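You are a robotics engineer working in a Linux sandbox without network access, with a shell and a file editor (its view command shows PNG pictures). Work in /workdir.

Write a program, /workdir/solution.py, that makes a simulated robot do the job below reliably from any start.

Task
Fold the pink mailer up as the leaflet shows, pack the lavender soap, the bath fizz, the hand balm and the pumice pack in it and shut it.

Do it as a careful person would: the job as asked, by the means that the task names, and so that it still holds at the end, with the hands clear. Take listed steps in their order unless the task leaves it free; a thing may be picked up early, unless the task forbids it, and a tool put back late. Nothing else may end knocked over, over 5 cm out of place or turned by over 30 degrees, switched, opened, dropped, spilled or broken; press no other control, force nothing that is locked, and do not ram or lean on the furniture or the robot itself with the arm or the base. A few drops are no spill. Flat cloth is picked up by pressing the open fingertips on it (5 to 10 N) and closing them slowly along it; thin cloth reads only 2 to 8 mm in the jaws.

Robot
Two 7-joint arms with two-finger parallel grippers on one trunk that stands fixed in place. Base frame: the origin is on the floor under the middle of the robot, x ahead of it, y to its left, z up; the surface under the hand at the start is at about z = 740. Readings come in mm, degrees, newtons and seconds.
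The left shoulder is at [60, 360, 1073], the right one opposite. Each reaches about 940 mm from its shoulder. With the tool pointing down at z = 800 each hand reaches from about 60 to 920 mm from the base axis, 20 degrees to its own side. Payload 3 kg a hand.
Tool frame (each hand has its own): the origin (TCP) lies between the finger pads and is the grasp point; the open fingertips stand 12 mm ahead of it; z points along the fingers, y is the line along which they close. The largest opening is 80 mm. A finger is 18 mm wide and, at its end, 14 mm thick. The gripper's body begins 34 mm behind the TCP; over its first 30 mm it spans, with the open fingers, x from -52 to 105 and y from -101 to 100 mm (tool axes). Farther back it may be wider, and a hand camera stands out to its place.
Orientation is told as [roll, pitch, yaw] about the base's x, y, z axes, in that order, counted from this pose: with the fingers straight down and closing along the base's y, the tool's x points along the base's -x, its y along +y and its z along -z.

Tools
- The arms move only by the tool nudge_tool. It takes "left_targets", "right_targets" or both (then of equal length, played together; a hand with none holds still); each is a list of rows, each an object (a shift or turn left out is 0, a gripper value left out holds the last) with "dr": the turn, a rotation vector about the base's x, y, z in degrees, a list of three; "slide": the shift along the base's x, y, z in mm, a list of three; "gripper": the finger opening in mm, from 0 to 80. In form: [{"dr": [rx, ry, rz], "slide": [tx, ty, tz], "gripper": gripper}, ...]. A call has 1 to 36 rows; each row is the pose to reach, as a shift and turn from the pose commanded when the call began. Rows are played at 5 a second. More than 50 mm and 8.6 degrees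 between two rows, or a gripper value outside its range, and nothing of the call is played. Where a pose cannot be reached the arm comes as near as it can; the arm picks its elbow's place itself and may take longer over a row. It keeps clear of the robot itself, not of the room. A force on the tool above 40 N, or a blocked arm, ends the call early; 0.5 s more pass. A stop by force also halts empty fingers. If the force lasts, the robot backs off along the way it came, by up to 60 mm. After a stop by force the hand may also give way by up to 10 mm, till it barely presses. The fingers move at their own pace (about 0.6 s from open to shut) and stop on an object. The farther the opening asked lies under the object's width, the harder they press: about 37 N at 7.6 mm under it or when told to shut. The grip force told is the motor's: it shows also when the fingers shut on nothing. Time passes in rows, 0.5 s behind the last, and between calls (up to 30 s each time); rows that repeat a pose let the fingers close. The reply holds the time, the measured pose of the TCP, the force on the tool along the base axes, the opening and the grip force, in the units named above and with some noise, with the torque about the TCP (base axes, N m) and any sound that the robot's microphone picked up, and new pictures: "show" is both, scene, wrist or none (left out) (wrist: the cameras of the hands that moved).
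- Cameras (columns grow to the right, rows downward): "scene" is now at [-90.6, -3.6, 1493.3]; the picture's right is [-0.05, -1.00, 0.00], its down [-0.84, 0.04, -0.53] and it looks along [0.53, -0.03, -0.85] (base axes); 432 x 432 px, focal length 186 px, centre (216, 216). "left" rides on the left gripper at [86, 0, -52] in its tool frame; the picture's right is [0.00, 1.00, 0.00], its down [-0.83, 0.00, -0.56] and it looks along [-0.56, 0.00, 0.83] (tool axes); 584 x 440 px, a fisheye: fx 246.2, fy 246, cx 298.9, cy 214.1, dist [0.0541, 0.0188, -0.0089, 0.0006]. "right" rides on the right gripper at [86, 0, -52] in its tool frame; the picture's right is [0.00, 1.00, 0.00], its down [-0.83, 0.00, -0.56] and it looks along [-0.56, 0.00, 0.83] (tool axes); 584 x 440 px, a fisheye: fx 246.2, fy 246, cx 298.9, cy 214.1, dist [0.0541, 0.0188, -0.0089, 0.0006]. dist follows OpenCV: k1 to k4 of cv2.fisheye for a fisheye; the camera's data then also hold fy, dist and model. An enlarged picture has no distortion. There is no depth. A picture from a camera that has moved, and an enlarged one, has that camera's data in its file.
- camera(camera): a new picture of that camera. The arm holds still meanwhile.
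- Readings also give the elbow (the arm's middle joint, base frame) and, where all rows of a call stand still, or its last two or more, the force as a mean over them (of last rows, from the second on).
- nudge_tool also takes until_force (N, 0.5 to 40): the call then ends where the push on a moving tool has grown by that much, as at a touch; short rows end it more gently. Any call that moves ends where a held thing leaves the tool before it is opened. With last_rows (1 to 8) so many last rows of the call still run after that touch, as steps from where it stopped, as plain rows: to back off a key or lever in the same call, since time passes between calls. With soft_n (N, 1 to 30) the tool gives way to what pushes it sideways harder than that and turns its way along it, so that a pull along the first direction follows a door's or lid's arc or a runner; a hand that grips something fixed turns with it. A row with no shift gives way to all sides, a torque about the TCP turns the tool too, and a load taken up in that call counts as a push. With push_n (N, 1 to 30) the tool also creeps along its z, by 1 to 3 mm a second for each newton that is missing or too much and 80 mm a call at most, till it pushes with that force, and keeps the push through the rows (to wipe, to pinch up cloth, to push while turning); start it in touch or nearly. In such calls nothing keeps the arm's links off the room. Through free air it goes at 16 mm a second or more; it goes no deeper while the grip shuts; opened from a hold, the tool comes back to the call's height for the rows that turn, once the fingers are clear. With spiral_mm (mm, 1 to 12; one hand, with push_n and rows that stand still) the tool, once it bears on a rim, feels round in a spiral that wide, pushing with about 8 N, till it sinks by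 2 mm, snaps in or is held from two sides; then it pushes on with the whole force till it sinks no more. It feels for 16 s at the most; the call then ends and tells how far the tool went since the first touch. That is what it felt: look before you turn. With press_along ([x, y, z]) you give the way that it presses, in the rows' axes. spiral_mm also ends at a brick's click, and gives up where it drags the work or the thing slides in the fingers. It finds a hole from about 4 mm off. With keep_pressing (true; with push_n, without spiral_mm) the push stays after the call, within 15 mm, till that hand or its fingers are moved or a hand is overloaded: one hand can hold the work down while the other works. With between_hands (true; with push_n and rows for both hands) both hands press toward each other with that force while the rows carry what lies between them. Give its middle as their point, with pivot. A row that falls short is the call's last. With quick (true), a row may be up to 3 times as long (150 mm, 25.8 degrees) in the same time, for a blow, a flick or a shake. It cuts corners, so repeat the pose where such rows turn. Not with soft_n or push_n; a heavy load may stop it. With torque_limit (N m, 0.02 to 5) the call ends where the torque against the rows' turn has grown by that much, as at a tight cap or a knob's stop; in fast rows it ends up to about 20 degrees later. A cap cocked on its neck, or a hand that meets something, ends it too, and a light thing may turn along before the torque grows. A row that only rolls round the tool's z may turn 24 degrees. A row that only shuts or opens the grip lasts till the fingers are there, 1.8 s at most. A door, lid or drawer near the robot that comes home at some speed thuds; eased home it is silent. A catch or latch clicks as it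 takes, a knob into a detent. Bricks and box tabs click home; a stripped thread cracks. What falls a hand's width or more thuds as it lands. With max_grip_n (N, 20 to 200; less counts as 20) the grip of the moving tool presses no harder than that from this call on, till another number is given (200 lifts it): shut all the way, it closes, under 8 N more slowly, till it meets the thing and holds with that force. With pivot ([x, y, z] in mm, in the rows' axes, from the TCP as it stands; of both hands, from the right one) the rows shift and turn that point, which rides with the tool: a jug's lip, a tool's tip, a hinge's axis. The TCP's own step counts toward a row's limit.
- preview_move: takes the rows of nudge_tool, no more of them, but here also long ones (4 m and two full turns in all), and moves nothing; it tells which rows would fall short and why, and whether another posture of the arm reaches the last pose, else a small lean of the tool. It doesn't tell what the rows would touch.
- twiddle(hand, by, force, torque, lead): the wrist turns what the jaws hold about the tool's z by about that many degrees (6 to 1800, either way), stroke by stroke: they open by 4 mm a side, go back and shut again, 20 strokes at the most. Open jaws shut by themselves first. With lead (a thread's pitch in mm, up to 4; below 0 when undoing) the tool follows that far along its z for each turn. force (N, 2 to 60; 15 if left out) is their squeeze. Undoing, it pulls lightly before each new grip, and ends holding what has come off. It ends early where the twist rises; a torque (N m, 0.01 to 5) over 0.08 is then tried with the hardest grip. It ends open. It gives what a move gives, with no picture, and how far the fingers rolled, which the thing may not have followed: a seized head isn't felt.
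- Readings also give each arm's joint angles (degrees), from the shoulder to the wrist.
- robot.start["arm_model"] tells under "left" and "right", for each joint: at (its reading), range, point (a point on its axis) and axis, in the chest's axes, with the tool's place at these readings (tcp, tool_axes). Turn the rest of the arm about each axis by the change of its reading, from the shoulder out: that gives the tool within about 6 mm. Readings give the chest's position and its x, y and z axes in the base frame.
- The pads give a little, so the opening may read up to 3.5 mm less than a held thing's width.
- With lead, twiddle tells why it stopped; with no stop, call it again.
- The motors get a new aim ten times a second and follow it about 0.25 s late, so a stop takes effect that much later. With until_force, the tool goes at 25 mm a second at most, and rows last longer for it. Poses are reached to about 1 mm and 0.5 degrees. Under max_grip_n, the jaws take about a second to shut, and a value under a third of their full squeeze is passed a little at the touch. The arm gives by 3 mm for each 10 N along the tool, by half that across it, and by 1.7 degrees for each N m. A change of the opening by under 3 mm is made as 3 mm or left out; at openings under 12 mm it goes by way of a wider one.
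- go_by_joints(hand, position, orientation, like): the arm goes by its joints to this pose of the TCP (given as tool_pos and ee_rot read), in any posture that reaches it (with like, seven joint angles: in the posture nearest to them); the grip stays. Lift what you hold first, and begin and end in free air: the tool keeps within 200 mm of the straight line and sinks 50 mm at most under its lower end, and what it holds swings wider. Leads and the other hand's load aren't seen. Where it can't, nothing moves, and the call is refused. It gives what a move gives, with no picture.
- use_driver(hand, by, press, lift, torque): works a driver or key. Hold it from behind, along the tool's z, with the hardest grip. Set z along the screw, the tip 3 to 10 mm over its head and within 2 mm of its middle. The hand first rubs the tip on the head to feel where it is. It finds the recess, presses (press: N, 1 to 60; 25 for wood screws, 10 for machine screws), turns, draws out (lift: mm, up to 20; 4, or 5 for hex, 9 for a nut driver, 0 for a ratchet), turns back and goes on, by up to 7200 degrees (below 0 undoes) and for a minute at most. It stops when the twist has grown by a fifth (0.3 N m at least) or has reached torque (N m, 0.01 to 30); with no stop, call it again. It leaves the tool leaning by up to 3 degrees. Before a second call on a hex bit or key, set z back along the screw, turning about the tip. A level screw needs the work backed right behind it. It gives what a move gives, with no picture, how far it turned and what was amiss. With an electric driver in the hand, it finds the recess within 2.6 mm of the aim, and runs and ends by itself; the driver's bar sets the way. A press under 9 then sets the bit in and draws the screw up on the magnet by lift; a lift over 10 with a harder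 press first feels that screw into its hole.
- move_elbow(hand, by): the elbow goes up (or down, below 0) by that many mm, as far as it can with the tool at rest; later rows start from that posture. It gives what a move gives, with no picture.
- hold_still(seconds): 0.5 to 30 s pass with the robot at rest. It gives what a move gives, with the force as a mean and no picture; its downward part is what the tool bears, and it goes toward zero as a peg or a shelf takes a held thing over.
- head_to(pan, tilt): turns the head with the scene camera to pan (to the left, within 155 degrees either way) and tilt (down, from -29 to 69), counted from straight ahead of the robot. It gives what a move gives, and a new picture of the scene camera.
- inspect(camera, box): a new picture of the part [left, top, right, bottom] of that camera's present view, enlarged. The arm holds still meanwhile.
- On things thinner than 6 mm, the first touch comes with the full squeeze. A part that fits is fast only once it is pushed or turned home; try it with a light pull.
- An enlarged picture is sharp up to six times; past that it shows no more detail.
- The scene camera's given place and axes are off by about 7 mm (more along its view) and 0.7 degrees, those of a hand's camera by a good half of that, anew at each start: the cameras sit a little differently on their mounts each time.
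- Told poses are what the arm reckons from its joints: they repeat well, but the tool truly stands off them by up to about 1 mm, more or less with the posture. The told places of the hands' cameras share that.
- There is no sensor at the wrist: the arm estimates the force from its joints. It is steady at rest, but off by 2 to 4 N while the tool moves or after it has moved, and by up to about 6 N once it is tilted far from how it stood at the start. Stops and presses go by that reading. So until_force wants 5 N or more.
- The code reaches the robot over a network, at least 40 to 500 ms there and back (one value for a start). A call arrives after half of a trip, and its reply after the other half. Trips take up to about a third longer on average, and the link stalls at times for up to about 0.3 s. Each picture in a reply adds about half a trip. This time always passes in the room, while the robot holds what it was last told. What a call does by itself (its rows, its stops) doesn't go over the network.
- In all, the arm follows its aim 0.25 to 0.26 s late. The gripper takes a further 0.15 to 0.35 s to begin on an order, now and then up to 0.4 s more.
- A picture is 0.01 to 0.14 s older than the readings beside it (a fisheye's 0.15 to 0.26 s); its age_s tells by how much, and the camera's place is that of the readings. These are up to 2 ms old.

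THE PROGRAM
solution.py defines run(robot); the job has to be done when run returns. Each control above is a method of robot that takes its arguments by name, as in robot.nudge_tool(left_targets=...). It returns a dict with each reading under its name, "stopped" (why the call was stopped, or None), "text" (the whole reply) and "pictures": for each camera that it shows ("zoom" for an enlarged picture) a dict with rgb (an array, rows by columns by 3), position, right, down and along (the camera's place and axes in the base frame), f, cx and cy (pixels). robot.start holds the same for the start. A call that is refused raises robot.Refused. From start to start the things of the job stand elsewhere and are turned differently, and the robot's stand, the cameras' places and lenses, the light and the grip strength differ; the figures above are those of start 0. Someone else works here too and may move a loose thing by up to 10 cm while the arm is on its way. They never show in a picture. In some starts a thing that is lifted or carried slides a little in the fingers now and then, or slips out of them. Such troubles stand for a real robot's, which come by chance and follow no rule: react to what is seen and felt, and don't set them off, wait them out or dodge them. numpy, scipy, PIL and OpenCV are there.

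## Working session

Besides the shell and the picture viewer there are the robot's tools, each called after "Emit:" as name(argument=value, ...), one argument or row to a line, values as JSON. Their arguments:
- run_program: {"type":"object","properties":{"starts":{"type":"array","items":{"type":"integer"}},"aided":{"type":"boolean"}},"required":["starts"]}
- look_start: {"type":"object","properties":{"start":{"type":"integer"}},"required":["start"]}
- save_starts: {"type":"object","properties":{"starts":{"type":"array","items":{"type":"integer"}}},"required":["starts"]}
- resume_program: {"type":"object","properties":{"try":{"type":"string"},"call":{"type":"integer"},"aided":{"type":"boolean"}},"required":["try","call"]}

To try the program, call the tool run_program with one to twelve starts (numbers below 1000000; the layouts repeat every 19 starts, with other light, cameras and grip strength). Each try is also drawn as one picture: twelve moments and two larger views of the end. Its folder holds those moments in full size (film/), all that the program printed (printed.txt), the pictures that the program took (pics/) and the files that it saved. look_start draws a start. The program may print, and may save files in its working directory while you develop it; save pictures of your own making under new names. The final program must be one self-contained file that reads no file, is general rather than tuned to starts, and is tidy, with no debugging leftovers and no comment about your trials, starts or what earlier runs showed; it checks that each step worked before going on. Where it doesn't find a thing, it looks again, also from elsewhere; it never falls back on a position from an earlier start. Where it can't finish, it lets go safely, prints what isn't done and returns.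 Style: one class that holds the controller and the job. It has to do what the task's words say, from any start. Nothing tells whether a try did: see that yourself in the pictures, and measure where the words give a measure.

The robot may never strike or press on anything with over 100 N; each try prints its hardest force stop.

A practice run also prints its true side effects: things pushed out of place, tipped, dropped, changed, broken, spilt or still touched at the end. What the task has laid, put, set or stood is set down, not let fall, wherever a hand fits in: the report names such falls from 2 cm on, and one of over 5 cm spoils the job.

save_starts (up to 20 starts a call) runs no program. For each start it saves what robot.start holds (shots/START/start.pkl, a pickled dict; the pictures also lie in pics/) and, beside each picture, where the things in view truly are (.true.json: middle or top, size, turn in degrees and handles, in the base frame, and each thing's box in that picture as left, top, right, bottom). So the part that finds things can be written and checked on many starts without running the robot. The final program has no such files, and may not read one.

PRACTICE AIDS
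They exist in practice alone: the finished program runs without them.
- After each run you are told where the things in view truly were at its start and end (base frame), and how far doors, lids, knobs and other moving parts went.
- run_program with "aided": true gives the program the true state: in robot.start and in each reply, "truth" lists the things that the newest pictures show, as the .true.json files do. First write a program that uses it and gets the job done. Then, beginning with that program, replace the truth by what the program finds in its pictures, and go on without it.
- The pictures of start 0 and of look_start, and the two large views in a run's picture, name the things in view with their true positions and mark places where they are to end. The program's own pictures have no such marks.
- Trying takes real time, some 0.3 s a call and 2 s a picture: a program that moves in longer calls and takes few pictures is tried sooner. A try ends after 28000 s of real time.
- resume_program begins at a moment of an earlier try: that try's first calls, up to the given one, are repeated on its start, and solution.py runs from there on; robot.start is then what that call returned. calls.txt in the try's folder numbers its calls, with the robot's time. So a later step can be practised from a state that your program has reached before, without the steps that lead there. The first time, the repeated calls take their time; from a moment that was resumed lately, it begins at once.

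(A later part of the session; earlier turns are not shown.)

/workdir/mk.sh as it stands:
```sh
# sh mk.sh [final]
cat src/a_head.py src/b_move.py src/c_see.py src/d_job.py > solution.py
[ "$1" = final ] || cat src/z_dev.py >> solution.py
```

```bash
cd /workdir; for f in runs/07[6-9]_*/log.txt runs/08[0-3]_*/log.txt; do awk -v f=$f '/^# f.. get_under_front/{match($0,/at\[[^]]*\]/); at=substr($0,RSTART,RLENGTH)} /pin_front/&&/NOTE stopped/{match($0,/row [0-9]+ \([a-z]+/); st=substr($0,RSTART,RLENGTH); getline; print f, at, "STOP", st, $0} /  elbow/&&at&&!d{d=1; print f, at, "ok", $2,$3,$4,$5,$6,$7,$8,$9}' $f; done | sed 's/runs\///; s/\/log.txt//' | cut -c1-150; cat dev/iksim.py | head -60
```

```text
076_start10 at[424 75 -177] ok right [16 17 32 141 59 9 -99]
076_start11 at[428 -73 -2] ok left [15 18 33 141 59 9 -99]
076_start12 at[460 72 178] STOP row 4 (left     q [-38 49 57 150 10 -6 -96] [18 41 32 126 52 -4 -95]
076_start12 at[464 46 178] ok right [12 18 32 139 58 9 -98]
076_start13 at[574 66 -179] STOP row 12 (right     q [-36 46 53 135 17 8 -100] [15 46 24 112 23 10 -78]
076_start13 at[579 42 -178] ok right [15 28 18 121 39 22 -92]
076_start15 at[452 68 179] ok right [13 19 33 139 55 8 -94]
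076_start16 at[437 67 -180] ok right [15 17 32 141 60 9 -98]
076_start17 at[472 -68 -1] STOP row 9 (left     q [16 40 31 127 41 -1 -88] [1 21 24 144 88 26 -152]
076_start17 at[475 -48 -0] STOP row 19 (left     q [18 39 30 126 55 0 -101] [-36 48 58 148 16 -6 -97]
076_start17 at[479 -33 -1] STOP row 17 (left     q [16 39 30 126 60 1 -107] [-34 48 59 147 22 -6 -101]
076_start18 at[426 -75 -2] ok left [17 17 31 141 61 9 -100]
076_start3 at[479 -67 -2] ok left [11 21 31 136 48 11 -93]
076_start4 at[433 71 -178] ok right [12 18 35 141 58 8 -98]
076_start7 at[495 76 178] ok right [19 22 24 133 51 11 -91]
076_start8 at[458 -68 -1] ok left [11 20 33 138 52 9 -95]
077_start19 at[534 47 169] ok right [10 24 30 133 42 6 -79]
077_start20 at[425 76 -177] ok right [17 17 31 141 60 9 -99]
077_start21 at[454 68 179] ok right [12 19 33 139 54 8 -93]
077_start22 at[479 -68 -1] ok left [12 21 30 136 48 11 -92]
077_start23 at[458 67 -179] ok right [11 19 33 138 53 10 -95]
077_start24 at[498 -50 13] ok left [15 21 29 137 58 3 -87]
077_start25 at[501 66 178] ok right [10 23 30 134 43 10 -87]
077_start27 at[458 -66 -1] ok left [12 19 33 139 52 10 -94]
077_start28 at[457 68 -179] ok right [12 19 32 138 52 9 -94]
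077_start30 at[426 -74 -2] ok left [18 17 30 141 61 9 -100]
077_start33 at[466 -75 2] ok left [12 21 33 138 49 7 -88]
077_start36 at[475 -66 -1] ok left [12 20 30 136 50 11 -94]
078_start38 at[535 68 179] ok right [22 24 17 127 48 17 -92]
078_start39 at[457 67 -179] ok right [15 19 30 138 54 10 -95]
078_start41 at[471 -67 -1] ok left [18 19 25 136 55 12 -97]
078_start42 at[458 66 -179] ok right [14 19 30 138 55 10 -97]
078_start43 at[504 -76 3] ok left [32 21 10 131 60 15 -96]
078_start45 at[484 75 177] ok right [14 21 30 135 49 9 -89]
078_start47 at[457 67 -179] STOP row 9 (right     q [-56 62 60 138 -44 21 -53] [20 39 29 126 52 2 -102]
078_start47 at[459 48 -179] STOP row 8 (right     q [22 24 -1 134 75 39 -133] [20 37 28 127 57 4 -108]
078_start47 at[460 39 -180] ok right [13 17 29 140 60 11 -102]
078_start50 at[463 74 178] ok right [14 20 31 138 53 7 -92]
078_start51 at[562 67 -179] ok right [24 27 12 122 46 21 -93]
078_start52 at[466 -75 2] STOP row 6 (left     q [19 40 30 125 48 0 -96] [-47 48 56 140 -1 14 -91]
078_start52 at[467 -60 3] STOP row 7 (left     q [21 39 28 125 55 1 -101] [19 26 -0 132 71 40 -136]
078_start52 at[467 -51 5] ok left [16 18 29 139 60 8 -97]
078_start54 at[453 68 -181] STOP row 2 (right     q [-51 54 53 143 -29 6 -72] [20 39 30 126 55 1 -102]
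078_start54 at[454 56 -181] ok right [18 18 27 139 61 10 -99]
078_start55 at[476 -67 -1] ok left [13 21 30 136 50 10 -94]
081_start57 at[528 71 178] ok right [9 26 30 130 36 12 -82]
081_start59 at[453 68 179] ok right [15 19 31 139 56 8 -95]
081_start63 at[487 67 179] STOP row 14 (right     q [-41 51 56 130 -2 27 -78] [13 42 31 126 27 2 -81]
081_start63 at[488 45 179] STOP row 9 (right     q [15 28 5 127 65 41 -125] [14 40 30 126 38 2 -92]
081_start63 at[487 33 179] ok right [12 19 28 137 54 12 -99]
081_start65 at[456 -67 -1] ok left [14 19 31 138 54 10 -96]
081_start66 at[458 67 -179] ok right [14 19 30 138 55 10 -96]
081_start67 at[424 77 -177] ok right [17 17 31 141 60 10 -100]
081_start68 at[457 -66 -1] ok left [15 19 29 138 55 10 -96]
081_start71 at[468 -76 3] ok left [20 20 26 137 56 9 -93]
081_start72 at[453 66 179] ok right [15 18 30 139 57 9 -96]
081_start73 at[436 67 -180] ok right [16 17 31 140 61 9 -100]
081_start74 at[490 -67 -1] ok left [12 22 29 135 46 12 -92]
081_start75 at[426 -74 -2] ok left [16 17 32 141 59 9 -99]
083_start76 at[529 71 179] ok right [9 26 30 130 36 12 -82]
083_start77 at[425 76 -177] STOP row 13 (right     q [-57 61 61 142 -37 22 -51] [21 38 31 128 59 1 -108]
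083_start77 at[427 55 -178] STOP row 12 (right     q [33 23 -11 137 75 47 -127] [22 36 29 128 69 2 -116]
083_start77 at[428 50 -179] ok right [20 15 27 142 67 10 -105]
083_start78 at[454 68 179] ok right [15 19 31 139 56 8 -95]
083_start79 at[501 -67 -1] ok left [7 24 33 134 40 11 -87]
083_start80 at[438 67 -179] ok right [16 17 30 140 61 10 -100]
083_start81 at[483 -77 3] ok left [13 22 30 135 48 9 -88]
083_start82 at[467 69 179] ok right [14 20 30 137 53 9 -93]
083_start83 at[487 75 177] ok right [12 22 30 135 46 9 -87]
083_start84 at[458 -68 -1] STOP row 14 (left     q [19 39 29 126 51 2 -101] [-51 59 60 136 -25 24 -60]
083_start84 at[461 -42 1] STOP row 11 (left     q [20 37 28 127 60 3 -109] [22 26 -1 131 68 44 -124]
083_start84 at[462 -39 2] ok left [16 17 27 140 62 11 -101]
083_start85 at[457 66 -179] ok right [14 19 31 138 55 10 -97]
083_start86 at[445 76 -178] ok right [15 19 31 139 55 10 -97]
083_start87 at[458 -67 -1] STOP row 14 (left     q [19 39 29 126 52 3 -102] [-46 53 58 137 -10 22 -71]
083_start87 at[462 -39 1] STOP row 20 (left     q [20 37 27 127 62 4 -111] [24 30 1 126 68 44 -120]
083_start87 at[469 -24 6] STOP row 19 (left     q [18 37 29 127 69 2 -114] [14 32 11 123 57 43 -115]
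083_start87 at[473 -14 9] ok left [16 16 26 142 69 8 -102]
"""Kinematic mock with a differential IK, to study the elbow."""
import sys,os,pickle,numpy as np,tempfile
from scipy.spatial.transform import Rotation as Rot
ST=pickle.load(open('/workdir/shots/11/start.pkl','rb')); AM=ST['arm_model']; CH=np.array(ST['chest position'])
DOWN=np.diag([-1.,1,-1])
def rod(a,t):
    K=np.array([[0,-a[2],a[1]],[a[2],0,-a[0]],[-a[1],a[0],0]]); return np.eye(3)+np.sin(t)*K+(1-np.cos(t))*K@K
def fk(h,q):
    m=AM[h]; R=np.eye(3); t=np.zeros(3); P=[]; A=[]
    for p,ax,at,a in zip(np.array(m['point']),np.array(m['axis']),m['at'],q):
        ax=ax/np.linalg.norm(ax); P.append(R@p+t+CH); A.append(R@ax); r=rod(ax,np.radians(a-at)); t=t+R@(p-r@p); R=R@r
    x=R@m['tcp']+t+CH; P=np.array(P); A=np.array(A)
    return x,R@np.array(m['tool_axes']).T,np.r_[np.cross(A,x-P).T/1000,A.T],P
RANGE=np.array(AM['left']['range']); OPT=dict(gain=0,ref=None,mode='none')
def ik(h,q,x,R):
    q=np.array(q,float)
    for it in range(4):
        p,Q,J,P=fk(h,q); e=np.r_[(x-p)/1000,Rot.from_matrix(R@Q.T).as_rotvec()]
        Ji=J.T@np.linalg.inv(J@J.T+1e-5*np.eye(6)); d=np.degrees(Ji@e)
        if it==0 and OPT['gain']:
            ref=OPT['ref'] if OPT['ref'] is not None else AM[h]['at']
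            d+=(np.eye(7)-Ji@J)@(np.array(ref)-q)*OPT['gain']
        q=np.clip(q+d,*RANGE.T)
    return q
class Refused(Exception): pass
class Mock:
    Refused=Refused
    def __init__(s,q=None):
        s.r=dict(ST); s.r['stopped']=None; s.r['text']='time'; s.q={}; s.trace=[]; s.t=0
        for h in('left','right'): s.q[h]=np.array(q or [5,-29,0,153,0,55,5.]); s.upd(h)
        s.start=dict(s.r)
    def upd(s,h):
        p,Q,_,P=fk(h,s.q[h]); s.r[h+'_tool_pos']=p.tolist(); s.r[h+'_ee_rot']=Rot.from_matrix(Q@DOWN).as_euler('xyz',degrees=True).tolist(); s.r[h+'_joint angles']=s.q[h].tolist(); s.r[h+'_elbow']=P[3].tolist()
    def nudge_tool(s,**k):
        s.r['stopped']=None; s.r['text']='time'
        for h in('left','right'):
            rows=k.get(h+'_targets')
            if not rows: continue
            p0,Q0,_,_=fk(h,s.q[h]); last=np.zeros(6)
            if k.get('until_force') in(6,14,20):
                rows=rows[:max(1,int(len(rows)*(.5 if k['until_force']==6 else .1)))]; s.r['stopped']=s.r['text']='as was asked'
            for r in rows:
                v=np.r_[r['slide'],r['dr']]
                for u in((v+last)/2,v): s.q[h]=ik(h,s.q[h],p0+u[:3],Rot.from_rotvec(u[3:],degrees=True).as_matrix()@Q0)
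                last=v
                if 'gripper' in r: s.r[h+'_width']=max(r['gripper'],3)
            s.upd(h)
        f=sys._getframe(1)
        while f.f_code.co_name in('send','play','together','move','rise','grip','pinch','stand','touch'): f=f.f_back
        s.trace.append((f.f_code.co_name,f.f_lineno,[h[0] for h in('left','right') if h+'_targets' in k],s.q['left'].copy(),s.q['right'].copy()))
        return dict(s.r)
    def go_by_joints(s,hand,position,orientation,like):
        s.q[hand]=np.array(like,float)
        for _ in range(5): s.q[hand]=ik(hand,s.q[hand],np.array(position),Rot.from_euler('xyz',orientation,degrees=True).as_matrix()@DOWN)
        s.upd(hand); return dict(s.r)
    def move_elbow(s,hand,by):
        x,R,_,P=fk(hand,s.q[hand]); z0=P[3][2]
        for _ in range(300):
            q=s.q[hand]; _,_,J,P=fk(hand,q); n=np.linalg.svd(J)[2][-1]; best=max((ik(hand,q+k*n,x,R) for k in(1,-1)),key=lambda q:fk(hand,q)[3][3][2])
            if fk(hand,best)[3][3][2]<=P[3][2] or P[3][2]>z0+by: break
```

```bash
cd /workdir && sh mk.sh final && cmp solution.py dev/solution_090.py && echo same && wc -l solution.py src/*.py && awk 'length>120' solution.py | wc -l
```

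```text
same
  1377 solution.py
   288 src/a_head.py
   179 src/b_move.py
   295 src/c_see.py
   615 src/d_job.py
    95 src/z_dev.py
  2849 total
0
```

```bash
cd /workdir && cat src/a_head.py src/b_move.py
```

```text
"""Folds the pink mailer, packs the four gifts into it and shuts it.

Lengths are in mm, angles in degrees. The mailer's frame has its origin on the table under the
middle of the base, X along the front wall and Y toward the lid. Most steps are written for one
side and mirrored in X for the other.
"""
import itertools
import re
from functools import partial

import cv2
import numpy as np
from scipy.ndimage import maximum_filter1d
from scipy.spatial.transform import Rotation

TABLE = 740.0
HALF = 1.4  # half the card's thickness
SIDE = {'left': 1, 'right': -1}
SHOULDER = np.array([60, 360])
X_AXIS, Y_AXIS, UP = np.eye(3)
DOWN = np.diag([-1.0, 1.0, -1.0])
MIRROR_X, MIRROR_Y = np.diag([-1.0, 1, 1, 1]), np.diag([1.0, -1, 1, 1])

# name: length, width, hue and least strength of its colour against the table's
GIFTS = {'lavender soap': (70, 44, 76, .36), 'bath fizz': (62, 40, 168, .3),
         'hand balm': (72, 30, -87, .28), 'pumice pack': (60, 36, -155, .2)}
GIFT_HEIGHT = 18
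# name: X of its place in the box, and its layer; the short gifts lie on top, well clear of the tuck
SLOTS = {'lavender soap': (-34, 0), 'bath fizz': (-34, 1), 'hand balm': (34, 0), 'pumice pack': (34, 1)}

# x, y (to the hand's own side), height and inward turn of the places to look from; the first is home.
LOOKOUTS = [(430, 330, 280, 0), (430, 330, 260, 90), (500, 470, 260, 0), (400, 200, 300, 0)]
HOME_POSTURE = [5, -25, 0, 148, 0, 57, 5]
ELBOW_OUT = [0, 20, 40, 138, 45, 18, -95]  # keeps the holding wrist clear of the working one

# A camera's error: shift (mm) and turn (mrad) in its own axes, and how far pink bleeds over an edge (px).
MOUNT_DOUBT = {'scene': (6, 6, 11, 10, 10, 10, .5), 'left': (4, 4, 6, 6, 6, 6, .5), 'right': (4, 4, 6, 6, 6, 6, .5)}
WOBBLE = {'scene': (0, 0, 0, .1, .1, 0, .1), 'left': (.4, .4, .4, 2, 2, 2, .15), 'right': (.4, .4, .4, 2, 2, 2, .15)}


def sin(a):
    return np.sin(np.radians(a))


def cos(a):
    return np.cos(np.radians(a))


def wrap(a):
    return (a + 180) % 360 - 180


def unit(v):
    v = np.asarray(v, float)
    return v / (np.linalg.norm(v, axis=-1, keepdims=True) + 1e-12)


def turn(axis, angle):
    return Rotation.from_rotvec(unit(axis) * angle, degrees=True).as_matrix()


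def frame(position=(0, 0, 0), axes=np.eye(3)):
    M = np.eye(4)
    M[:3, 3], M[:3, :3] = position, axes
    return M


def about(point, axis, angle):
    R = turn(axis, angle)
    return frame(point - R @ np.asarray(point, float), R)


def on_table(x, y, yaw):
    return frame((x, y, TABLE), turn(UP, yaw))


def moved(M, points):
    return np.asarray(points, float) @ M[:3, :3].T + M[:3, 3]


def upright(x, y, height, yaw=0, lean=0):
    """The tool pointing down, its fingertips this high over the table; it may lean away from its camera."""
    return frame((x, y, TABLE + height), turn(UP, yaw) @ turn(Y_AXIS, lean) @ DOWN) @ frame((0, 0, -12))


def elbow_room(x, y, yaw):
    """The lean that spares the arm folding up too tightly here, and the wrist's distance from the shoulder with it."""
    out, way = np.array([x, y]) - SHOULDER * (1, np.sign(y)), np.array([cos(yaw), sin(yaw)])
    lean = np.copysign(np.clip((350 - np.linalg.norm(out)) / 3, 0, 25), out @ way)
    return lean, np.linalg.norm(out + 219 * sin(lean) * way)


def pointing(target, way=-UP, camera=-Y_AXIS, spot=(0, 0, 12)):
    """The tool with a spot of its own at the target, its fingers along the way, its camera to that side."""
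    z = unit(way)
    x = unit(camera - z * (z @ camera))
    axes = np.c_[x, np.cross(z, x), z]
    return frame(target - axes @ spot, axes)


def leaning(x, y, z, tilt, facing=1, spot=(-7.5, 0, 11.5)):
    """The fingers' edge at a point, set to push along Y (or against it), the hand leaning back from it."""
    return pointing((x, y, z), (0, facing * sin(tilt), -cos(tilt)), -facing * Y_AXIS, spot)


def on_front(height, angle=90, x=-70):
    """The fingers astride the front wall, which stands at this angle."""
    return about((0, -51.6, HALF), X_AXIS, 90 - angle) @ pointing((x, -51.6, height), camera=-X_AXIS)


def on_lid(back, lid, out=0, down=0):
    """The fingers astride the lid's corner between tuck and wing, or this far out from it."""
    way = np.array([cos(37), -sin(37), 0])
    return (frame(-down * UP) @ about((0, 51.6, HALF), X_AXIS, back) @ about((0, 109.4, HALF), X_AXIS, lid)
            @ pointing((-72, 195, HALF) - out * way, way, np.cross(way, UP)))


def on_wing(x, y, z=124):
    """The fingers reaching in from the mailer's end, to either side of the upright lid."""
    return pointing((x, y, z), (-cos(20), 0, -sin(20)), -UP)


def one_finger(x, y, z, tilt=0):
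    """The inner finger of the wide open hand at a point."""
    return pointing((x, y, z), (0, sin(tilt), -cos(tilt)), spot=(0, 47, 12))


def ear_sweep(wall, height, tilt, stations):
    """One finger pushing the ear of the front (-1) or back (1) wall through these angles, at these radii."""
    poses = []
    for angle, radius in stations:
        normal = np.array([-sin(angle), cos(angle)])
        x, y = radius * np.array([cos(angle), sin(angle)]) - HALF * normal - np.clip(4 * normal, -1, 1) * (7, 9)
        poses.append(one_finger(94.9 + x, wall * (51.6 - y), height, tilt))
    return poses


def at_side(x, z, tilt=0, gap=0, thick=14):
    """The inner finger's tip, or its outer face, at a point of the side flap, and the opening to go with it."""
    return pointing((x, -10, z), (-sin(tilt), 0, -cos(tilt)), spot=(0, gap / 2 + thick, 12)), gap


def blend(start, end, hand, count):
    """Poses from start to end, with the wrist turning the way that keeps it within its range."""
    ends, middle = [], -85 * SIDE[hand]
    for M in (start, end):
        axis = np.cross(-UP, M[:3, 2])
        lean = unit(axis) * np.arctan2(np.linalg.norm(axis), -M[2, 2])
        level = Rotation.from_rotvec(-lean).as_matrix() @ M[:3, :3] @ DOWN
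        ends.append([*M[:3, 3], *lean, middle + wrap(np.degrees(np.arctan2(level[1, 0], level[0, 0])) - middle)])
    return [frame(v[:3], Rotation.from_rotvec(v[3:6]).as_matrix() @ turn(UP, v[6]) @ DOWN)
            for v in np.linspace(*ends, count + 1)[1:]]


def difference(start, end):
    """The shift and the turn (a rotation vector) from one pose to another."""
    return end[:3, 3] - start[:3, 3], Rotation.from_matrix(end[:3, :3] @ start[:3, :3].T).as_rotvec(degrees=True)


def rows_needed(start, end, hand, step):
    poses = [start] + blend(start, end, hand, 8)
    shift, angle = np.max([np.linalg.norm(difference(a, b), axis=1) for a, b in zip(poses, poses[1:])], 0)
    return int(np.ceil(max(8 * shift / step, angle, 1) - 1e-6))


def need(condition, trouble):
    if not condition:
        raise RuntimeError(trouble)


def blank():
    """The flat card. name: (parent, outline, kinds of its edges); the first edge is the panel's hinge.

    An edge is a fold (f), a cut (c), a cut with a notch or tab in its middle (n), or never seen (-).
    """
    half = {
        'outer': ('base', [(98.3, 53.7), (98.3, -53.7), (156.3, -53.7), (156.3, 53.7)], 'fcfc'),
        'top': ('outer*', [(156.3, 51), (156.3, -51), (163, -51), (163, 51)], 'f-f-'),
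        'inner': ('top*', [(163, 49.3), (163, -49.3), (220.7, -46.7), (220.7, 46.7)], 'fcnc'),
        'front ear': ('front', [(94.9, -55.5), (94.9, -108.4), (118.5, -106.1), (143.5, -91.8), (143.5, -55.5)],
                      'fcccc'),
        'back ear': ('back', [(94.9, 108.9), (94.9, 55.5), (143.5, 55.5), (143.5, 91.8), (118.5, 106.5)], 'fcccc'),
        'wing': ('lid', [(86.9, 204.3), (86.9, 113), (104, 117), (112, 123), (125, 137), (137, 155.5), (137, 186.9)],
                 'fcccccc')}
    panels = {
        'base': (None, [(98.3, 51.6), (-98.3, 51.6), (-98.3, -51.6), (98.3, -51.6)], '----'),
        'front': ('base', [(95.5, -51.6), (-95.5, -51.6), (-95.5, -109.9), (95.5, -109.9)], 'ffnf'),
        'back': ('base', [(-95.5, 51.6), (95.5, 51.6), (95.5, 109.4), (-95.5, 109.4)], 'ff-f'),
        'lid': ('back', [(-88, 109.4), (88, 109.4), (88, 209.1), (-88, 209.1)], 'ffff'),
        'tuck': ('lid', [(-83.7, 209.1), (83.7, 209.1), (83.7, 241), (80.7, 251.6), (72.7, 259.6), (62, 262.6),
                         (-62, 262.6), (-72.7, 259.6), (-80.7, 251.6), (-83.7, 241)], 'fccccccccc')}
    for name, (parent, outline, kinds) in half.items():
        panels[name + '+'] = parent.replace('*', '+'), outline, kinds
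        outline = [(-x, y) for x, y in outline[1::-1] + outline[:1:-1]]
        panels[name + '-'] = parent.replace('*', '-'), outline, kinds[0] + kinds[:0:-1]
    return {name: (parent, np.c_[outline, np.full(len(outline), HALF)], kinds)
            for name, (parent, outline, kinds) in panels.items()}


PANELS = blank()
NAMES = list(PANELS)


def edge_samples(step=7):
    """Points along the card's edges: panel number, place, direction of the edge, whether it is cut."""
    rows = []
    for k, (_, outline, kinds) in enumerate(PANELS.values()):
        for a, b, kind in zip(outline, np.roll(outline, -1, 0), kinds):
            length = np.linalg.norm(b - a)
            count = max(int(length / step), 1)
            rows += [(k, a + (b - a) * t, unit(b - a), kind != 'f') for t in (np.arange(count) + .5) / count
                     if kind != '-' and not (kind == 'n' and abs(t - .5) * length < 15)]
    return [np.array(column) for column in zip(*rows)]


EDGE_PANEL, EDGE_POINT, EDGE_WAY, EDGE_CUT = edge_samples()


def carried_by(name):
    """Numbers of the panels that turn with this panel's hinge."""
    return [NAMES.index(name)] + [k for child in NAMES if PANELS[child][0] == name for k in carried_by(child)]


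def unfold(place, folds):
    """Each panel's move from the flat card to the base frame."""
    frames = {}
    for name, (parent, outline, _) in PANELS.items():
        frames[name] = frames[parent] if parent else on_table(*place)
        if folds[name]:
            frames[name] = frames[name] @ about(outline[0], outline[1] - outline[0], folds[name])
    return np.array(list(frames.values()))


def first_hit(frames, eye, points):
    """How far beyond each point the ray from the eye first meets the card."""
    nearest = np.full(len(points), np.inf)
    for M, (_, outline, _) in zip(frames, PANELS.values()):
        start, ray = (eye - M[:3, 3]) @ M[:3, :3], unit(points - eye) @ M[:3, :3]
        reach = (HALF - start[2]) / (ray[:, 2] + 1e-9)
        spot = start[:2] + reach[:, None] * ray[:, :2]
        normals = (np.roll(outline, -1, 0) - outline)[:, 1::-1] * [1, -1]
        inside = (spot @ normals.T <= (normals * outline[:, :2]).sum(1)).all(1) & (reach > 0)
        nearest = np.where(inside, np.minimum(nearest, reach), nearest)
    return nearest - np.linalg.norm(points - eye, axis=1)


def project(view, points):
    """Pixels of base-frame points; view['error'] is the camera's shift (mm) and turn (mrad) on its mount."""
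    p = (points - view['position']) @ view['axes'].T - view['error'][:3]
    x, y, z = np.moveaxis(p + np.cross(view['error'][3:6] / 1000, p), -1, 0)
    if view.get('model') == 'fisheye':
        radius = np.hypot(x, y) + 1e-9
        angle = np.minimum(np.arctan2(radius, z), 1.6)
        scale = angle * np.polyval([*view['dist'][::-1], 1], angle ** 2) / radius
    else:
        scale = 1 / np.maximum(z, 1)
    return np.stack([view['cx'] + view['f'] * x * scale, view['cy'] + view.get('fy', view['f']) * y * scale], -1) - .5


def eye_of(view):
    return view['position'] + view['error'][:3] @ view['axes']


def sample(image, pixels, outside=0):
    shape, pixels = pixels.shape[:-1], pixels.astype(np.float32).reshape(len(pixels), -1, 2)
    values = cv2.remap(image, pixels, None, cv2.INTER_LINEAR, borderValue=(outside,) * 4)
    return values.reshape(shape + image.shape[2:])


def plane(xs, ys, z=TABLE):
    return np.stack([*np.meshgrid(xs, ys, indexing='ij'), np.full((len(xs), len(ys)), z)], -1)


def chroma(rgb):
    logs = np.log(rgb.astype(np.float32) + 6)
    return np.stack([logs[..., 0] - logs[..., 1], logs[..., 2] - logs[..., 1], logs[..., 1]], -1)


def rays_of(view, pixels):
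    """The inverse of project: the direction that each pixel looks in."""
    xy = (pixels + .5 - (view['cx'], view['cy'])) / (view['f'], view.get('fy', view['f']))
    radius = np.linalg.norm(xy, axis=1, keepdims=True)
    angle = np.arctan(radius)
    if view.get('model') == 'fisheye':
        angles = np.linspace(0, 1.6, 161)
        angle = np.interp(radius, angles * np.polyval([*view['dist'][::-1], 1], angles ** 2), angles)
    rays = np.c_[unit(xy) * np.sin(angle), np.cos(angle)]
    return (rays - np.cross(view['error'][3:6] / 1000, rays)) @ view['axes']


class MailerPacker:
    def __init__(self, robot):
        self.robot, self.reply, self.clicks, self.held = robot, robot.start, 0, None
        self.aim = {hand: self.pose(hand) for hand in SIDE}
        self.mounts = {camera: np.zeros(7) for camera in MOUNT_DOUBT}
        self.trust = np.diag(1 / np.ravel(list(MOUNT_DOUBT.values())) ** 2)
        self.beige, self.gifts, self.picked_at = {}, {}, {}
        self.place, self.folds, self.doubt, self.other_shapes = np.zeros(3), dict.fromkeys(NAMES, 0), {}, []
        self.mirror(1)

    # Moving

    def pose(self, hand):
        rotation = Rotation.from_euler('xyz', self.reply[hand + '_ee_rot'], degrees=True)
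        return frame(self.reply[hand + '_tool_pos'], rotation.as_matrix() @ DOWN)

    def play(self, paths, step=45, retries=2, **options):
        """Moves hands through their poses together; a pose may be paired with a finger opening.

        Returns whether a touch that was asked for ended the move. The move goes on, slowly, after a passing
        jolt, and after a fold has given way between fingers that carry nothing. Any other stop is an error.
        """
        rows = {hand: [(self.aim[hand], None)] for hand in paths}
        for stations in zip(*paths.values()):
            goals = {hand: goal if isinstance(goal, tuple) else (goal, rows[hand][-1][1])
                     for hand, goal in zip(paths, stations)}
            count = max(rows_needed(rows[hand][-1][0], goal, hand, step) for hand, (goal, _) in goals.items())
            for hand, (goal, opening) in goals.items():
                rows[hand] += [(pose, opening) for pose in blend(rows[hand][-1][0], goal, hand, count)]
        idle = {hand: [aim] for hand, aim in self.aim.items() if hand not in paths}
        for first in range(1, max(map(len, rows.values())), 36):
            stop = self.send({hand: rows[hand][first:first + 36] for hand in rows}, options)
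            if stop:
                jolt = 'passed its limit' in stop and 'other arm' not in stop
                if 'as was asked' in stop or jolt and 'until_force' in options:
                    return True
                where = re.search(r'row (\d+) \((\w+) hand', stop)
                need(where and retries, stop)
                laden = where[2] in self.picked_at or self.held and where[2] == self.holder
                need(jolt or 'left the tool' in stop and not laden, stop)
                rest = {hand: rows[hand][min(first + int(where[1]), len(rows[hand])) - 1:] for hand in rows}
                if idle:
                    self.play(idle, step=2, retries=0)
                return self.play(rest, min(step, 12), retries - 1, **options)
        return False

    def send(self, rows, options):
        """Plays one call's rows, and returns why it was stopped, if it was."""
        targets = {hand + '_targets': [] for hand in rows}
        for hand in rows:
            for pose, opening in rows[hand]:
                slide, dr = np.round(difference(self.aim[hand], pose), 3).tolist()
                targets[hand + '_targets'].append(
                    dict(slide=slide, dr=dr, **({} if opening is None else {'gripper': float(opening)})))
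        self.reply = self.robot.nudge_tool(**targets, **options)
        text = self.reply['text']
        self.clicks += text.count('click')
        stops = [line for line in text.splitlines() if 'commanded pose' in line]
        if stops or self.reply['stopped']:
            self.aim = {hand: self.pose(hand) for hand in SIDE}
            return ' '.join(stops) or self.reply['stopped']
        short = [hand for hand in rows if hand + ' hand out of reach' in text]
        self.aim.update({hand: self.pose(hand) if hand in short else rows[hand][-1][0] for hand in rows})
        for hand in short:
            miss = np.linalg.norm(difference(self.aim[hand], rows[hand][-1][0]), axis=1)
            need(miss.max() < 8, f'the {hand} hand could not reach its pose')
        return None

    def mirror(self, sign):
        """Sets which hand holds the mailer from its -X end, and which one works on its +X end."""
        self.sign, self.end = sign, '+' if sign > 0 else '-'
        self.holder, self.worker = list(SIDE)[::sign]

    def mirrored(self, pose):
        return pose if self.sign > 0 else MIRROR_X @ pose @ MIRROR_Y

    def local(self, pose):
        return self.mirrored(np.linalg.inv(on_table(*self.place)) @ pose)

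    def placed(self, pose):
        if isinstance(pose, tuple):
            return self.placed(pose[0]), pose[1]
        return on_table(*self.place) @ self.mirrored(pose)

    def together(self, paths, **options):
        """As play, for poses in the mailer's frame."""
        return self.play({hand: [self.placed(pose) for pose in path] for hand, path in paths.items()}, **options)

    def slip(self, by):
        """Notes that the mailer has been pushed this far toward its lid."""
        self.place = self.place + by * np.array([-sin(self.place[2]), cos(self.place[2]), 0])

    def move(self, hand, *poses, **options):
        return self.together({hand: poses}, **options)

    def rise(self, hand, by, **options):
        return self.play({hand: [frame(by * UP) @ self.aim[hand]]}, **options)

    def grip(self, hand, opening, force=200):
        self.play({hand: [(self.aim[hand], opening)]}, max_grip_n=force)
        return self.reply[hand + '_width']

    def pinch(self, hand, what):
        need(1 < self.grip(hand, 0) < 7, f'the {what} is not between the fingers')
        self.held = what

    def tip_height(self, hand):
        return moved(self.pose(hand), (0, 0, 12))[2] - TABLE

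    def touch(self, hand):
        """Lowers the hand till it touches something near the table, and returns whether it did."""
        for _ in range(3):
            touched = self.rise(hand, -6 - self.tip_height(hand), step=1.5, until_force=6)
            if self.tip_height(hand) < 9:
                break
        return touched

    def feel_table(self, hand):
        """Returns the height at which the fingertips meet the table, and leaves them just over it."""
        floor = min(self.tip_height(hand), 1.8) if self.touch(hand) else .8
        self.rise(hand, floor + 1.5 - self.tip_height(hand))
        return floor

    def wait(self, seconds):
        self.reply = self.robot.hold_still(seconds=seconds)

    def swivel(self, hand):
        return abs(self.reply[hand + '_joint angles'][2])

    def elbow_up(self, hand):
        """Brings a swung-out elbow back on top, so that it doesn't flip backward when the arm draws in."""
        if self.swivel(hand) > 20:
            self.reply = self.robot.move_elbow(hand=hand, by=200)

    def stand(self, lookout, hands=SIDE):
        x, y, height, inward = lookout
        self.play({hand: [upright(x, y * SIDE[hand], height, -inward * SIDE[hand])] for hand in hands})

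    def by_joints(self, hand, pose, posture):
        """Goes to a pose in a chosen posture, which rows alone would leave to chance."""
        angles = Rotation.from_matrix(pose[:3, :3] @ DOWN).as_euler('xyz', degrees=True)
        self.reply = self.robot.go_by_joints(hand=hand, position=pose[:3, 3].tolist(), orientation=angles.tolist(),
                                             like=posture)
        self.aim[hand] = self.pose(hand) if self.reply['stopped'] else pose
        need(not self.reply['stopped'], self.reply['stopped'])

    def home(self, *hands):
        """Brings the hands home. An arm whose elbow has swung out goes by its joints, once it is clear."""
        x, y, height, _ = LOOKOUTS[0]
        goals = {hand: upright(x, y * SIDE[hand], height) for hand in hands or SIDE}
        try:
            self.play({hand: [blend(self.aim[hand], goal, hand, 3)[0] if self.swivel(hand) > 45 else goal]
                       for hand, goal in goals.items()})
        except RuntimeError as trouble:
            need('could not reach' in str(trouble), trouble)
        for hand, goal in goals.items():
            if self.swivel(hand) > 30 or not np.allclose(self.aim[hand], goal):
                self.by_joints(hand, goal, HOME_POSTURE)

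    def let_go(self):
        """Puts back a gift that is still held, draws the opened hands back, and takes them up and home."""
        self.held = None
        for hand in (self.worker, self.holder):
            for _ in range(2):
                try:
                    place = self.picked_at.pop(hand, None)
                    if place is not None and self.reply[hand + '_width'] > 20:
                        self.rise(hand, 80 - self.tip_height(hand))
                        self.play({hand: [frame(lift * UP) @ place for lift in (73, 13, 0)]})
                    if self.tip_height(hand) < 230:
                        self.grip(hand, min(self.reply[hand + '_width'] + 16, 80))
                        self.play({hand: [self.aim[hand] @ frame((0, 0, -55))]}, step=15)
                        self.play({hand: [frame((0, 25 * SIDE[hand], 240 - self.tip_height(hand))) @ self.aim[hand]]})
                    self.home(hand)
                    break
                except (RuntimeError, self.robot.Refused):
                    continue
```

```bash
cd /workdir && cat src/c_see.py
```

```text
    # Seeing

    def view(self, camera, picture):
        """A picture with its colours taken against the table's, and a map of how pink each pixel is."""
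        view = dict(picture, camera=camera, error=self.mounts[camera],
                    axes=np.array([picture[k] for k in ('right', 'down', 'along')]))
        view['colour'] = chroma(cv2.GaussianBlur(picture['rgb'], (0, 0), .6))
        if camera not in self.beige:
            table = sample(view['colour'], project(view, plane(np.arange(430, 650, 4), np.arange(-520, 520, 4))), 9)
            table = table[table[..., 2] < 9]
            table = table[table[:, 1] < np.percentile(table[:, 1], 20) + .06]
            self.beige[camera] = np.median(table, 0)
        view['colour'] -= self.beige[camera]
        red, blue = view['colour'][..., 0], view['colour'][..., 1]
        view['pink'] = np.clip(red / .17, 0, 1) * np.clip((blue + .12) / .08, 0, 1) * np.clip((.5 - blue) / .1, 0, 1)
        return view

    def snap(self, camera):
        return self.view(camera, self.robot.camera(camera=camera)['pictures'][camera])

    def zoom(self, points, margin=9):
        """The scene camera's enlarged view of these points."""
        pixels, size = project(self.scene, points), len(self.scene['rgb'])
        half = min(np.ptp(pixels, axis=0).max() / 2 + margin, size / 2)
        centre = np.clip((pixels.min(0) + pixels.max(0)) / 2, half, size - half)
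        box = [int(v) for v in (*(centre - half), *(centre + half))]
        return self.view('scene', self.robot.inspect(camera='scene', box=box)['pictures']['zoom'])

    def edges(self, view, frames, which=slice(None)):
        """The card's edges that this view should show as a step from pink to something else."""
        eye, M = eye_of(view), frames[EDGE_PANEL[which]]
        points = np.einsum('nij,nj->ni', M[:, :3, :3], EDGE_POINT[which]) + M[:, :3, 3]
        way, face = np.einsum('nij,nj->ni', M[:, :3, :3], EDGE_WAY[which]), M[:, :3, 2]
        out, sight = np.cross(way, face), unit(eye - points)
        facing, edge_on = (face * sight).sum(1), (out * sight).sum(1)
        points = points + HALF * np.sign(facing)[:, None] * face
        across = unit(np.cross(way, sight)) * np.sign(facing)[:, None]
        hidden, beyond = first_hit(frames, eye, np.r_[points, points + 5 * across]).reshape(2, -1)
        cut_face = EDGE_CUT[which] & (edge_on > .3) & (beyond > -3)
        points += HALF * (~EDGE_CUT[which])[:, None] * out
        pixels = project(view, points)
        slope = np.stack([project(view, points + axis) - pixels for axis in np.eye(3)], -1)
        along = unit(np.einsum('nij,nj->ni', slope, way))
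        normal = along[:, ::-1] * [1, -1]
        size = (np.einsum('nij,nj->ni', slope, across) * normal).sum(1)
        normal *= np.sign(size)[:, None]
        pixels += view['error'][6] * normal
        centre = (view['cx'], view['cy'])
        framed = (pixels > 4).all(1) & (pixels < np.array(view['pink'].shape[::-1]) - 5).all(1)
        if view['camera'] != 'scene':
            framed &= (np.linalg.norm(pixels - centre, axis=1) < 285) & (pixels[:, 1] < 370)
        keep = framed & (hidden > -2) & (np.abs(facing) > .2) & (cut_face | np.isinf(beyond))
        return dict(panel=EDGE_PANEL[which][keep], points=points[keep], pixels=pixels[keep], along=along[keep],
                    normal=normal[keep], size=np.abs(size[keep]), rate=np.einsum('ni,nij->nj', normal, slope)[keep])

    def steps(self, view, edges, reach):
        """How sharply the pink ends at each whole pixel within reach across each edge."""
        offsets = (np.arange(-reach - 2, reach + 3)[:, None, None] * edges['normal'][:, None, None]
                   + np.array([-2, 0, 2])[:, None] * edges['along'][:, None, None])
        if not len(offsets):
            return np.zeros((0, 2 * reach + 1))
        pink = sample(view['pink'], edges['pixels'][:, None, None] + offsets, np.nan).mean(2)
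        return np.nan_to_num(np.clip(pink[:, 1:-3] - pink[:, 3:-1] + .3 * (pink[:, :-4] - pink[:, 4:]), 0, None))

    def place_rates(self, edges):
        """Pixels that each edge moves across itself for a unit of the mailer's x, y and yaw."""
        arm = edges['points'][:, :2] - self.place[:2]
        rate = edges['rate']
        return np.c_[rate[:, :2], np.radians(rate[:, 1] * arm[:, 0] - rate[:, 0] * arm[:, 1])]

    def hunt(self, view):
        """Finds the mailer anywhere on the table by its pink outline in the scene camera."""
        xs, ys, eye = np.arange(60, 1000, 4.), np.arange(-640, 640, 4.), eye_of(view)
        pink = np.nan_to_num(sample(view['pink'], project(view, plane(xs, ys)), np.nan), nan=.4) - .4
        best = -np.inf
        for yaw in range(-180, 180, 4):
            shadow = np.zeros((241, 241), np.uint8)
            for M, (_, outline, _) in zip(unfold((*self.place[:2], yaw), self.folds), PANELS.values()):
                corners = moved(M, outline) - eye
                corners = eye[:2] + corners[:, :2] * (TABLE - eye[2]) / corners[:, 2:] - self.place[:2]
                cv2.fillConvexPoly(shadow, np.round(corners[:, ::-1] / 4 + 120).astype(np.int32), 1)
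            score = cv2.filter2D(pink, -1, shadow.astype(np.float32), borderType=cv2.BORDER_CONSTANT)
            if score.max() > best:
                row, column = np.unravel_index(score.argmax(), score.shape)
                best, found = score.max(), np.array([xs[row], ys[column], yaw])
        self.place = found

    def slide(self, reach):
        """Shifts and turns the mailer's place, within reach, to where its surer edges fit best."""
        frames = unfold(self.place, self.folds)
        unsure = [k for name, doubt in self.doubt.items() if doubt > 8 for k in carried_by(name)]
        span = np.linspace(-1, 1, 15)
        grid = np.stack(np.meshgrid(span, span, span / 3), -1).reshape(-1, 3) * reach
        score = -.01 * np.linalg.norm(grid * [1, 1, 3], axis=1)
        for view in self.views:
            edges = self.edges(view, frames, ~np.isin(EDGE_PANEL, unsure))
            pixels = int(3 * reach) + 4
            steps = maximum_filter1d(np.minimum(self.steps(view, edges, pixels), .8), int(reach / 8) * 2 + 3)
            steps = cv2.blur(steps, (3, 1)) if len(steps) else steps
            index = np.round(self.place_rates(edges) @ grid.T + pixels).astype(int)
            score += np.take_along_axis(steps, np.clip(index, 0, 2 * pixels), 1).sum(0)
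        self.place = self.place + grid[score.argmax()]

    def sharpness(self, name, angle):
        """How sharply the last pictures show each edge that a hinge carries, were it at this angle."""
        frames, which = unfold(self.place, {**self.folds, name: angle}), np.isin(EDGE_PANEL, carried_by(name))
        return np.concatenate([self.steps(view, self.edges(view, frames, which), 2).max(1) for view in self.views])

    def swing(self, name, doubt):
        """Turns one hinge, within the doubt, to where the edges that it carries fit best."""
        angles = self.folds[name] + np.linspace(-doubt, doubt, int(doubt / 2) * 2 + 1)
        self.folds[name] = max(angles, key=lambda angle: (np.minimum(self.sharpness(name, angle), .8) - .15).sum())

    def refine(self, learn):
        """Least squares on the place, the doubtful hinges and, with learn, the cameras' mounts."""
        names, count = list(self.doubt), 3 + len(self.doubt)
        prior = np.zeros((count + 21, count + 21))
        prior[:count, :count] = np.diag(1 / np.r_[30, 30, 10, list(self.doubt.values())] ** 2)
        prior[count:, count:] = self.trust if learn else np.eye(21) * 1e8
        change = np.zeros(count + 21)
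        for reach in (12, 12, 8, 5, 3, 3, 3) if learn else (5, 4, 3, 3):
            frames, normal, pull, hits = unfold(self.place, self.folds), prior.copy(), -prior @ change, []
            for view in self.views:
                edges = self.edges(view, frames)
                steps, offsets = self.steps(view, edges, reach + 1), np.arange(-reach, reach + 1)
                peak = (steps[:, 1:-1] * np.exp(-.5 * (offsets / reach) ** 2)).argmax(1)
                before, top, after = (steps[np.arange(len(peak)), peak + k] for k in range(3))
                bend = np.maximum(4 * top - 2 * (before + after), 1e-3)
                gap = offsets[peak] + np.clip((after - before) / bend, -.5, .5)
                rates = np.zeros((len(gap), count + 21))
                rates[:, :3] = self.place_rates(edges)
                for k, name in enumerate(names):
                    a, b = moved(frames[NAMES.index(name)], PANELS[name][1][:2])
                    speed = np.radians(np.cross(unit(b - a), edges['points'] - a))
                    rates[:, 3 + k] = (speed * edges['rate']).sum(1) * np.isin(edges['panel'], carried_by(name))
                first, ray = count + 7 * list(self.mounts).index(view['camera']), edges['points'] - eye_of(view)
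                rates[:, first:first + 3] = -edges['rate'] @ view['axes'].T
                rates[:, first + 3:first + 6] = np.cross(ray, edges['rate']) @ view['axes'].T / 1000
                rates[:, first + 6] = 1
                spread = np.hypot(.6, .7 * edges['size'])
                weight = (top > .35) / (1 + (gap / (spread * max(reach / 3, 1))) ** 2) ** 2 / spread ** 2
                mount = rates[:, first:first + 7] * WOBBLE[view['camera']]
                weighted, wobble = np.c_[rates, gap] * weight[:, None], mount * weight[:, None]
                weighted -= wobble @ np.linalg.solve(np.eye(7) + mount.T @ wobble, mount.T @ weighted)
                normal += rates.T @ weighted[:, :-1]
                pull += rates.T @ weighted[:, -1]
                hits.append(np.c_[edges['panel'], (top > .35) & (np.abs(gap) < 1.7 * spread)])
            step = np.linalg.solve(normal, pull)
            change += step
            self.place = self.place + step[:3]
            self.folds.update({name: self.folds[name] + step[3 + k] for k, name in enumerate(names)})
            for error, delta in zip(self.mounts.values(), step[count:].reshape(3, 7)):
                error += delta
        if learn:
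            self.trust = np.linalg.inv(np.linalg.inv(normal)[count:, count:])
        self.hits = np.concatenate(hits)

    def stray_pink(self):
        """The area by the mailer's ends that the last pictures show pink, though no panel should cover it."""
        spots = moved(on_table(*self.place), plane(np.arange(-228, 229, 4), np.arange(-48, 49, 4), 0))
        frames, areas = unfold(self.place, self.folds), []
        for view in self.views:
            bare = np.isinf(first_hit(frames, eye_of(view), spots.reshape(-1, 3))).reshape(spots.shape[:2])
            stray = bare & (sample(view['pink'], project(view, spots)) > .9)
            areas.append(16 * cv2.erode(stray.astype(np.uint8), np.ones((3, 3))).sum())
        return np.median(areas)

    def belief(self):
        return self.place, dict(self.folds), dict(self.doubt), self.trust, np.array(list(self.mounts.values()))

    def adopt(self, place, folds, doubt, trust, errors):
        self.place, self.folds, self.doubt, self.trust = place, dict(folds), dict(doubt), trust
        for error, value in zip(self.mounts.values(), errors):
            error[:] = value

    def fit(self, reach, least, learn):
        """Fits the card to fresh pictures, in the shape expected or in one that a mishap may have left.

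        If too few of its edges show, or too much pink lies beside it, all stays as it was.
        """
        corners = [moved(M, outline) for M, (_, outline, _) in zip(unfold(self.place, self.folds), PANELS.values())]
        self.views = [self.zoom(np.concatenate(corners))] + [self.snap(hand) for hand in SIDE]
        before, fits = self.belief(), []
        for shape in [{}] + self.other_shapes:
            for name, angle_and_doubt in shape.items():
                self.expect(name, *angle_and_doubt)
            self.slide(reach)
            for name, doubt in self.doubt.items():
                if doubt > 4:
                    self.swing(name, doubt)
            self.refine(learn)
            fits.append((self.seen() - max(self.stray_pink() - 400, 0) / 15000, self.hits, self.belief()))
            self.adopt(*before)
            if fits[0][0] > .66:
                break
        merit, self.hits, found = max(fits, key=lambda fit: fit[0])
        if merit > least:
            self.adopt(*found)
            self.doubt, self.other_shapes = {name: min(doubt, 6) for name, doubt in self.doubt.items()}, []
        return merit > least

    def seen(self, *names):
        """The share of these panels' expected edges (of all, with no name) that the last fit found."""
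        hits = self.hits[np.isin(self.hits[:, 0], [NAMES.index(name) for name in names or NAMES]), 1]
        return hits.sum() / (len(hits) + 4)

    def expect(self, name, angle, doubt=0):
        """Notes where a hinge should now stand, and by how much the next look may correct that."""
        self.folds[name] = angle
        doubts = {**self.doubt, name: doubt}
        self.doubt = {name: doubts[name] for name in NAMES if doubts.get(name)}

    def look(self, learn=False):
        """With the hands at home: finds the mailer near where it was, else anywhere, else from elsewhere."""
        least = .55 if learn else .48
        if self.place.any() and self.fit(28, least, learn):
            return
        for lookout in LOOKOUTS:
            self.stand(lookout)
            self.hunt(self.snap('scene'))
            if self.fit(20, least, learn):
                return self.home()
        raise RuntimeError('the mailer is not to be seen')

    def glance(self, learn=False):
        """With the hands at work, and hiding part of it: corrects the mailer's place a little."""
        need(self.fit(14, .5 if learn else .25, learn), 'the mailer is not where it should be')

    def coloured(self, view, name):
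        """Which pixels have this gift's colour."""
        _, _, hue, strength = GIFTS[name]
        along, across = np.moveaxis(view['colour'][..., :2] @ turn(UP, hue)[:2, :2], -1, 0)
        mask = ((along > strength) & (np.abs(across) < .4 * along)).astype(np.uint8)
        mask = cv2.morphologyEx(mask, cv2.MORPH_CLOSE, np.ones((3, 3)))
        return cv2.morphologyEx(mask, cv2.MORPH_OPEN, np.ones((2, 2)))

    def spot(self, views, name):
        """A gift's x, y and yaw on the table, from the view in which it best has its size; else None."""
        length, width = GIFTS[name][:2]
        found = []
        for view in views:
            mask, eye = self.coloured(view, name), eye_of(view)
            for blob in sorted(cv2.findContours(mask, cv2.RETR_EXTERNAL, cv2.CHAIN_APPROX_NONE)[0], key=len)[-4:]:
                pixels = blob[:, 0].astype(float)
                rays = rays_of(view, pixels)
                whole = (pixels > 1).all() and (pixels < np.array(mask.shape[::-1]) - 2).all()
                if not whole or len(blob) < 20 or rays[:, 2].max() > -.15:
                    continue
                foot, top = (cv2.convexHull((eye + rays * (z - eye[2]) / rays[:, 2:])[:, :2].astype(np.float32))
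                             for z in (TABLE, TABLE + GIFT_HEIGHT))
                area, both = cv2.intersectConvexConvex(foot, top)
                if area > .5 * length * width:
                    (x, y), (a, b), yaw = cv2.minAreaRect(both)
                    found.append((max(abs(max(a, b) - length), abs(min(a, b) - width)), x, y, yaw + 90 * (a < b)))
        return np.array(min(found)[1:]) if found and min(found)[0] < 12 else None

    def find_gifts(self, *names):
        for lookout in LOOKOUTS:
            self.stand(lookout)
            views = [self.zoom(plane((380, 800), (40 * side, 540 * side)).reshape(-1, 3)) for side in SIDE.values()]
            views += [self.snap(hand) for hand in SIDE]
            for name in set(names) - set(self.gifts):
                found = self.spot(views, name)
                if found is not None:
                    self.gifts[name] = found
            if set(names) <= set(self.gifts):
                return self.home() if lookout != LOOKOUTS[0] else None
        raise RuntimeError(' and '.join(sorted(set(names) - set(self.gifts))) + ' not found')

    def survey(self):
        """Finds the table's near edge and the line on which the leaflet stands."""
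        xs, ys = np.arange(150, 1050, 4.), np.arange(-600, 600, 4.)
        red, blue, light = np.moveaxis(sample(self.scene['colour'], project(self.scene, plane(xs, ys)), 9), -1, 0)
        table = (np.hypot(red, blue) < .09) & (light > -.45)
        white = (red < .06) & (blue > .07) & (blue < .35) & (light > -.25)
        self.edge = xs[np.argmax(np.convolve(table[:, 50:-50].mean(1) > .3, np.ones(8), 'valid') == 8)]
        likely, best = np.outer((xs > self.edge + 330) & (xs < self.edge + 680), np.abs(ys) < 250), -np.inf
        for angle in range(-30, 31, 2):
            M = cv2.getRotationMatrix2D((150, 160), angle, 1)
            paper, wood, there = (cv2.blur(cv2.warpAffine(mask.astype(np.float32), M, mask.shape[::-1]), size)
                                  for mask, size in ((white, (101, 5)), (table, (101, 5)), (likely, (1, 1))))
            score = paper[5:] * (wood[:-5] + .5 - paper[:-5]) * there[5:]
            if score.max() > best:
                best, (row, column) = score.max(), np.unravel_index(score.argmax(), score.shape)
                ends = cv2.invertAffineTransform(M) @ [[column - 54, column + 54], [row + 2.5] * 2, [1, 1]]
                self.leaflet = np.c_[xs[0] + 4 * ends[1], ys[0] + 4 * ends[0]]

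    def room(self, points):
        """How far these points stay clear of the leaflet."""
        a, b = self.leaflet
        way, offset = unit(b - a), np.asarray(points)[..., :2] - a
        ahead, along = offset @ (-way[1], way[0]), offset @ way
        aside = np.maximum(-along, along - np.linalg.norm(b - a))
        return np.where((ahead > 0) & (aside > 0), np.hypot(ahead, aside), np.maximum(ahead, aside))
```

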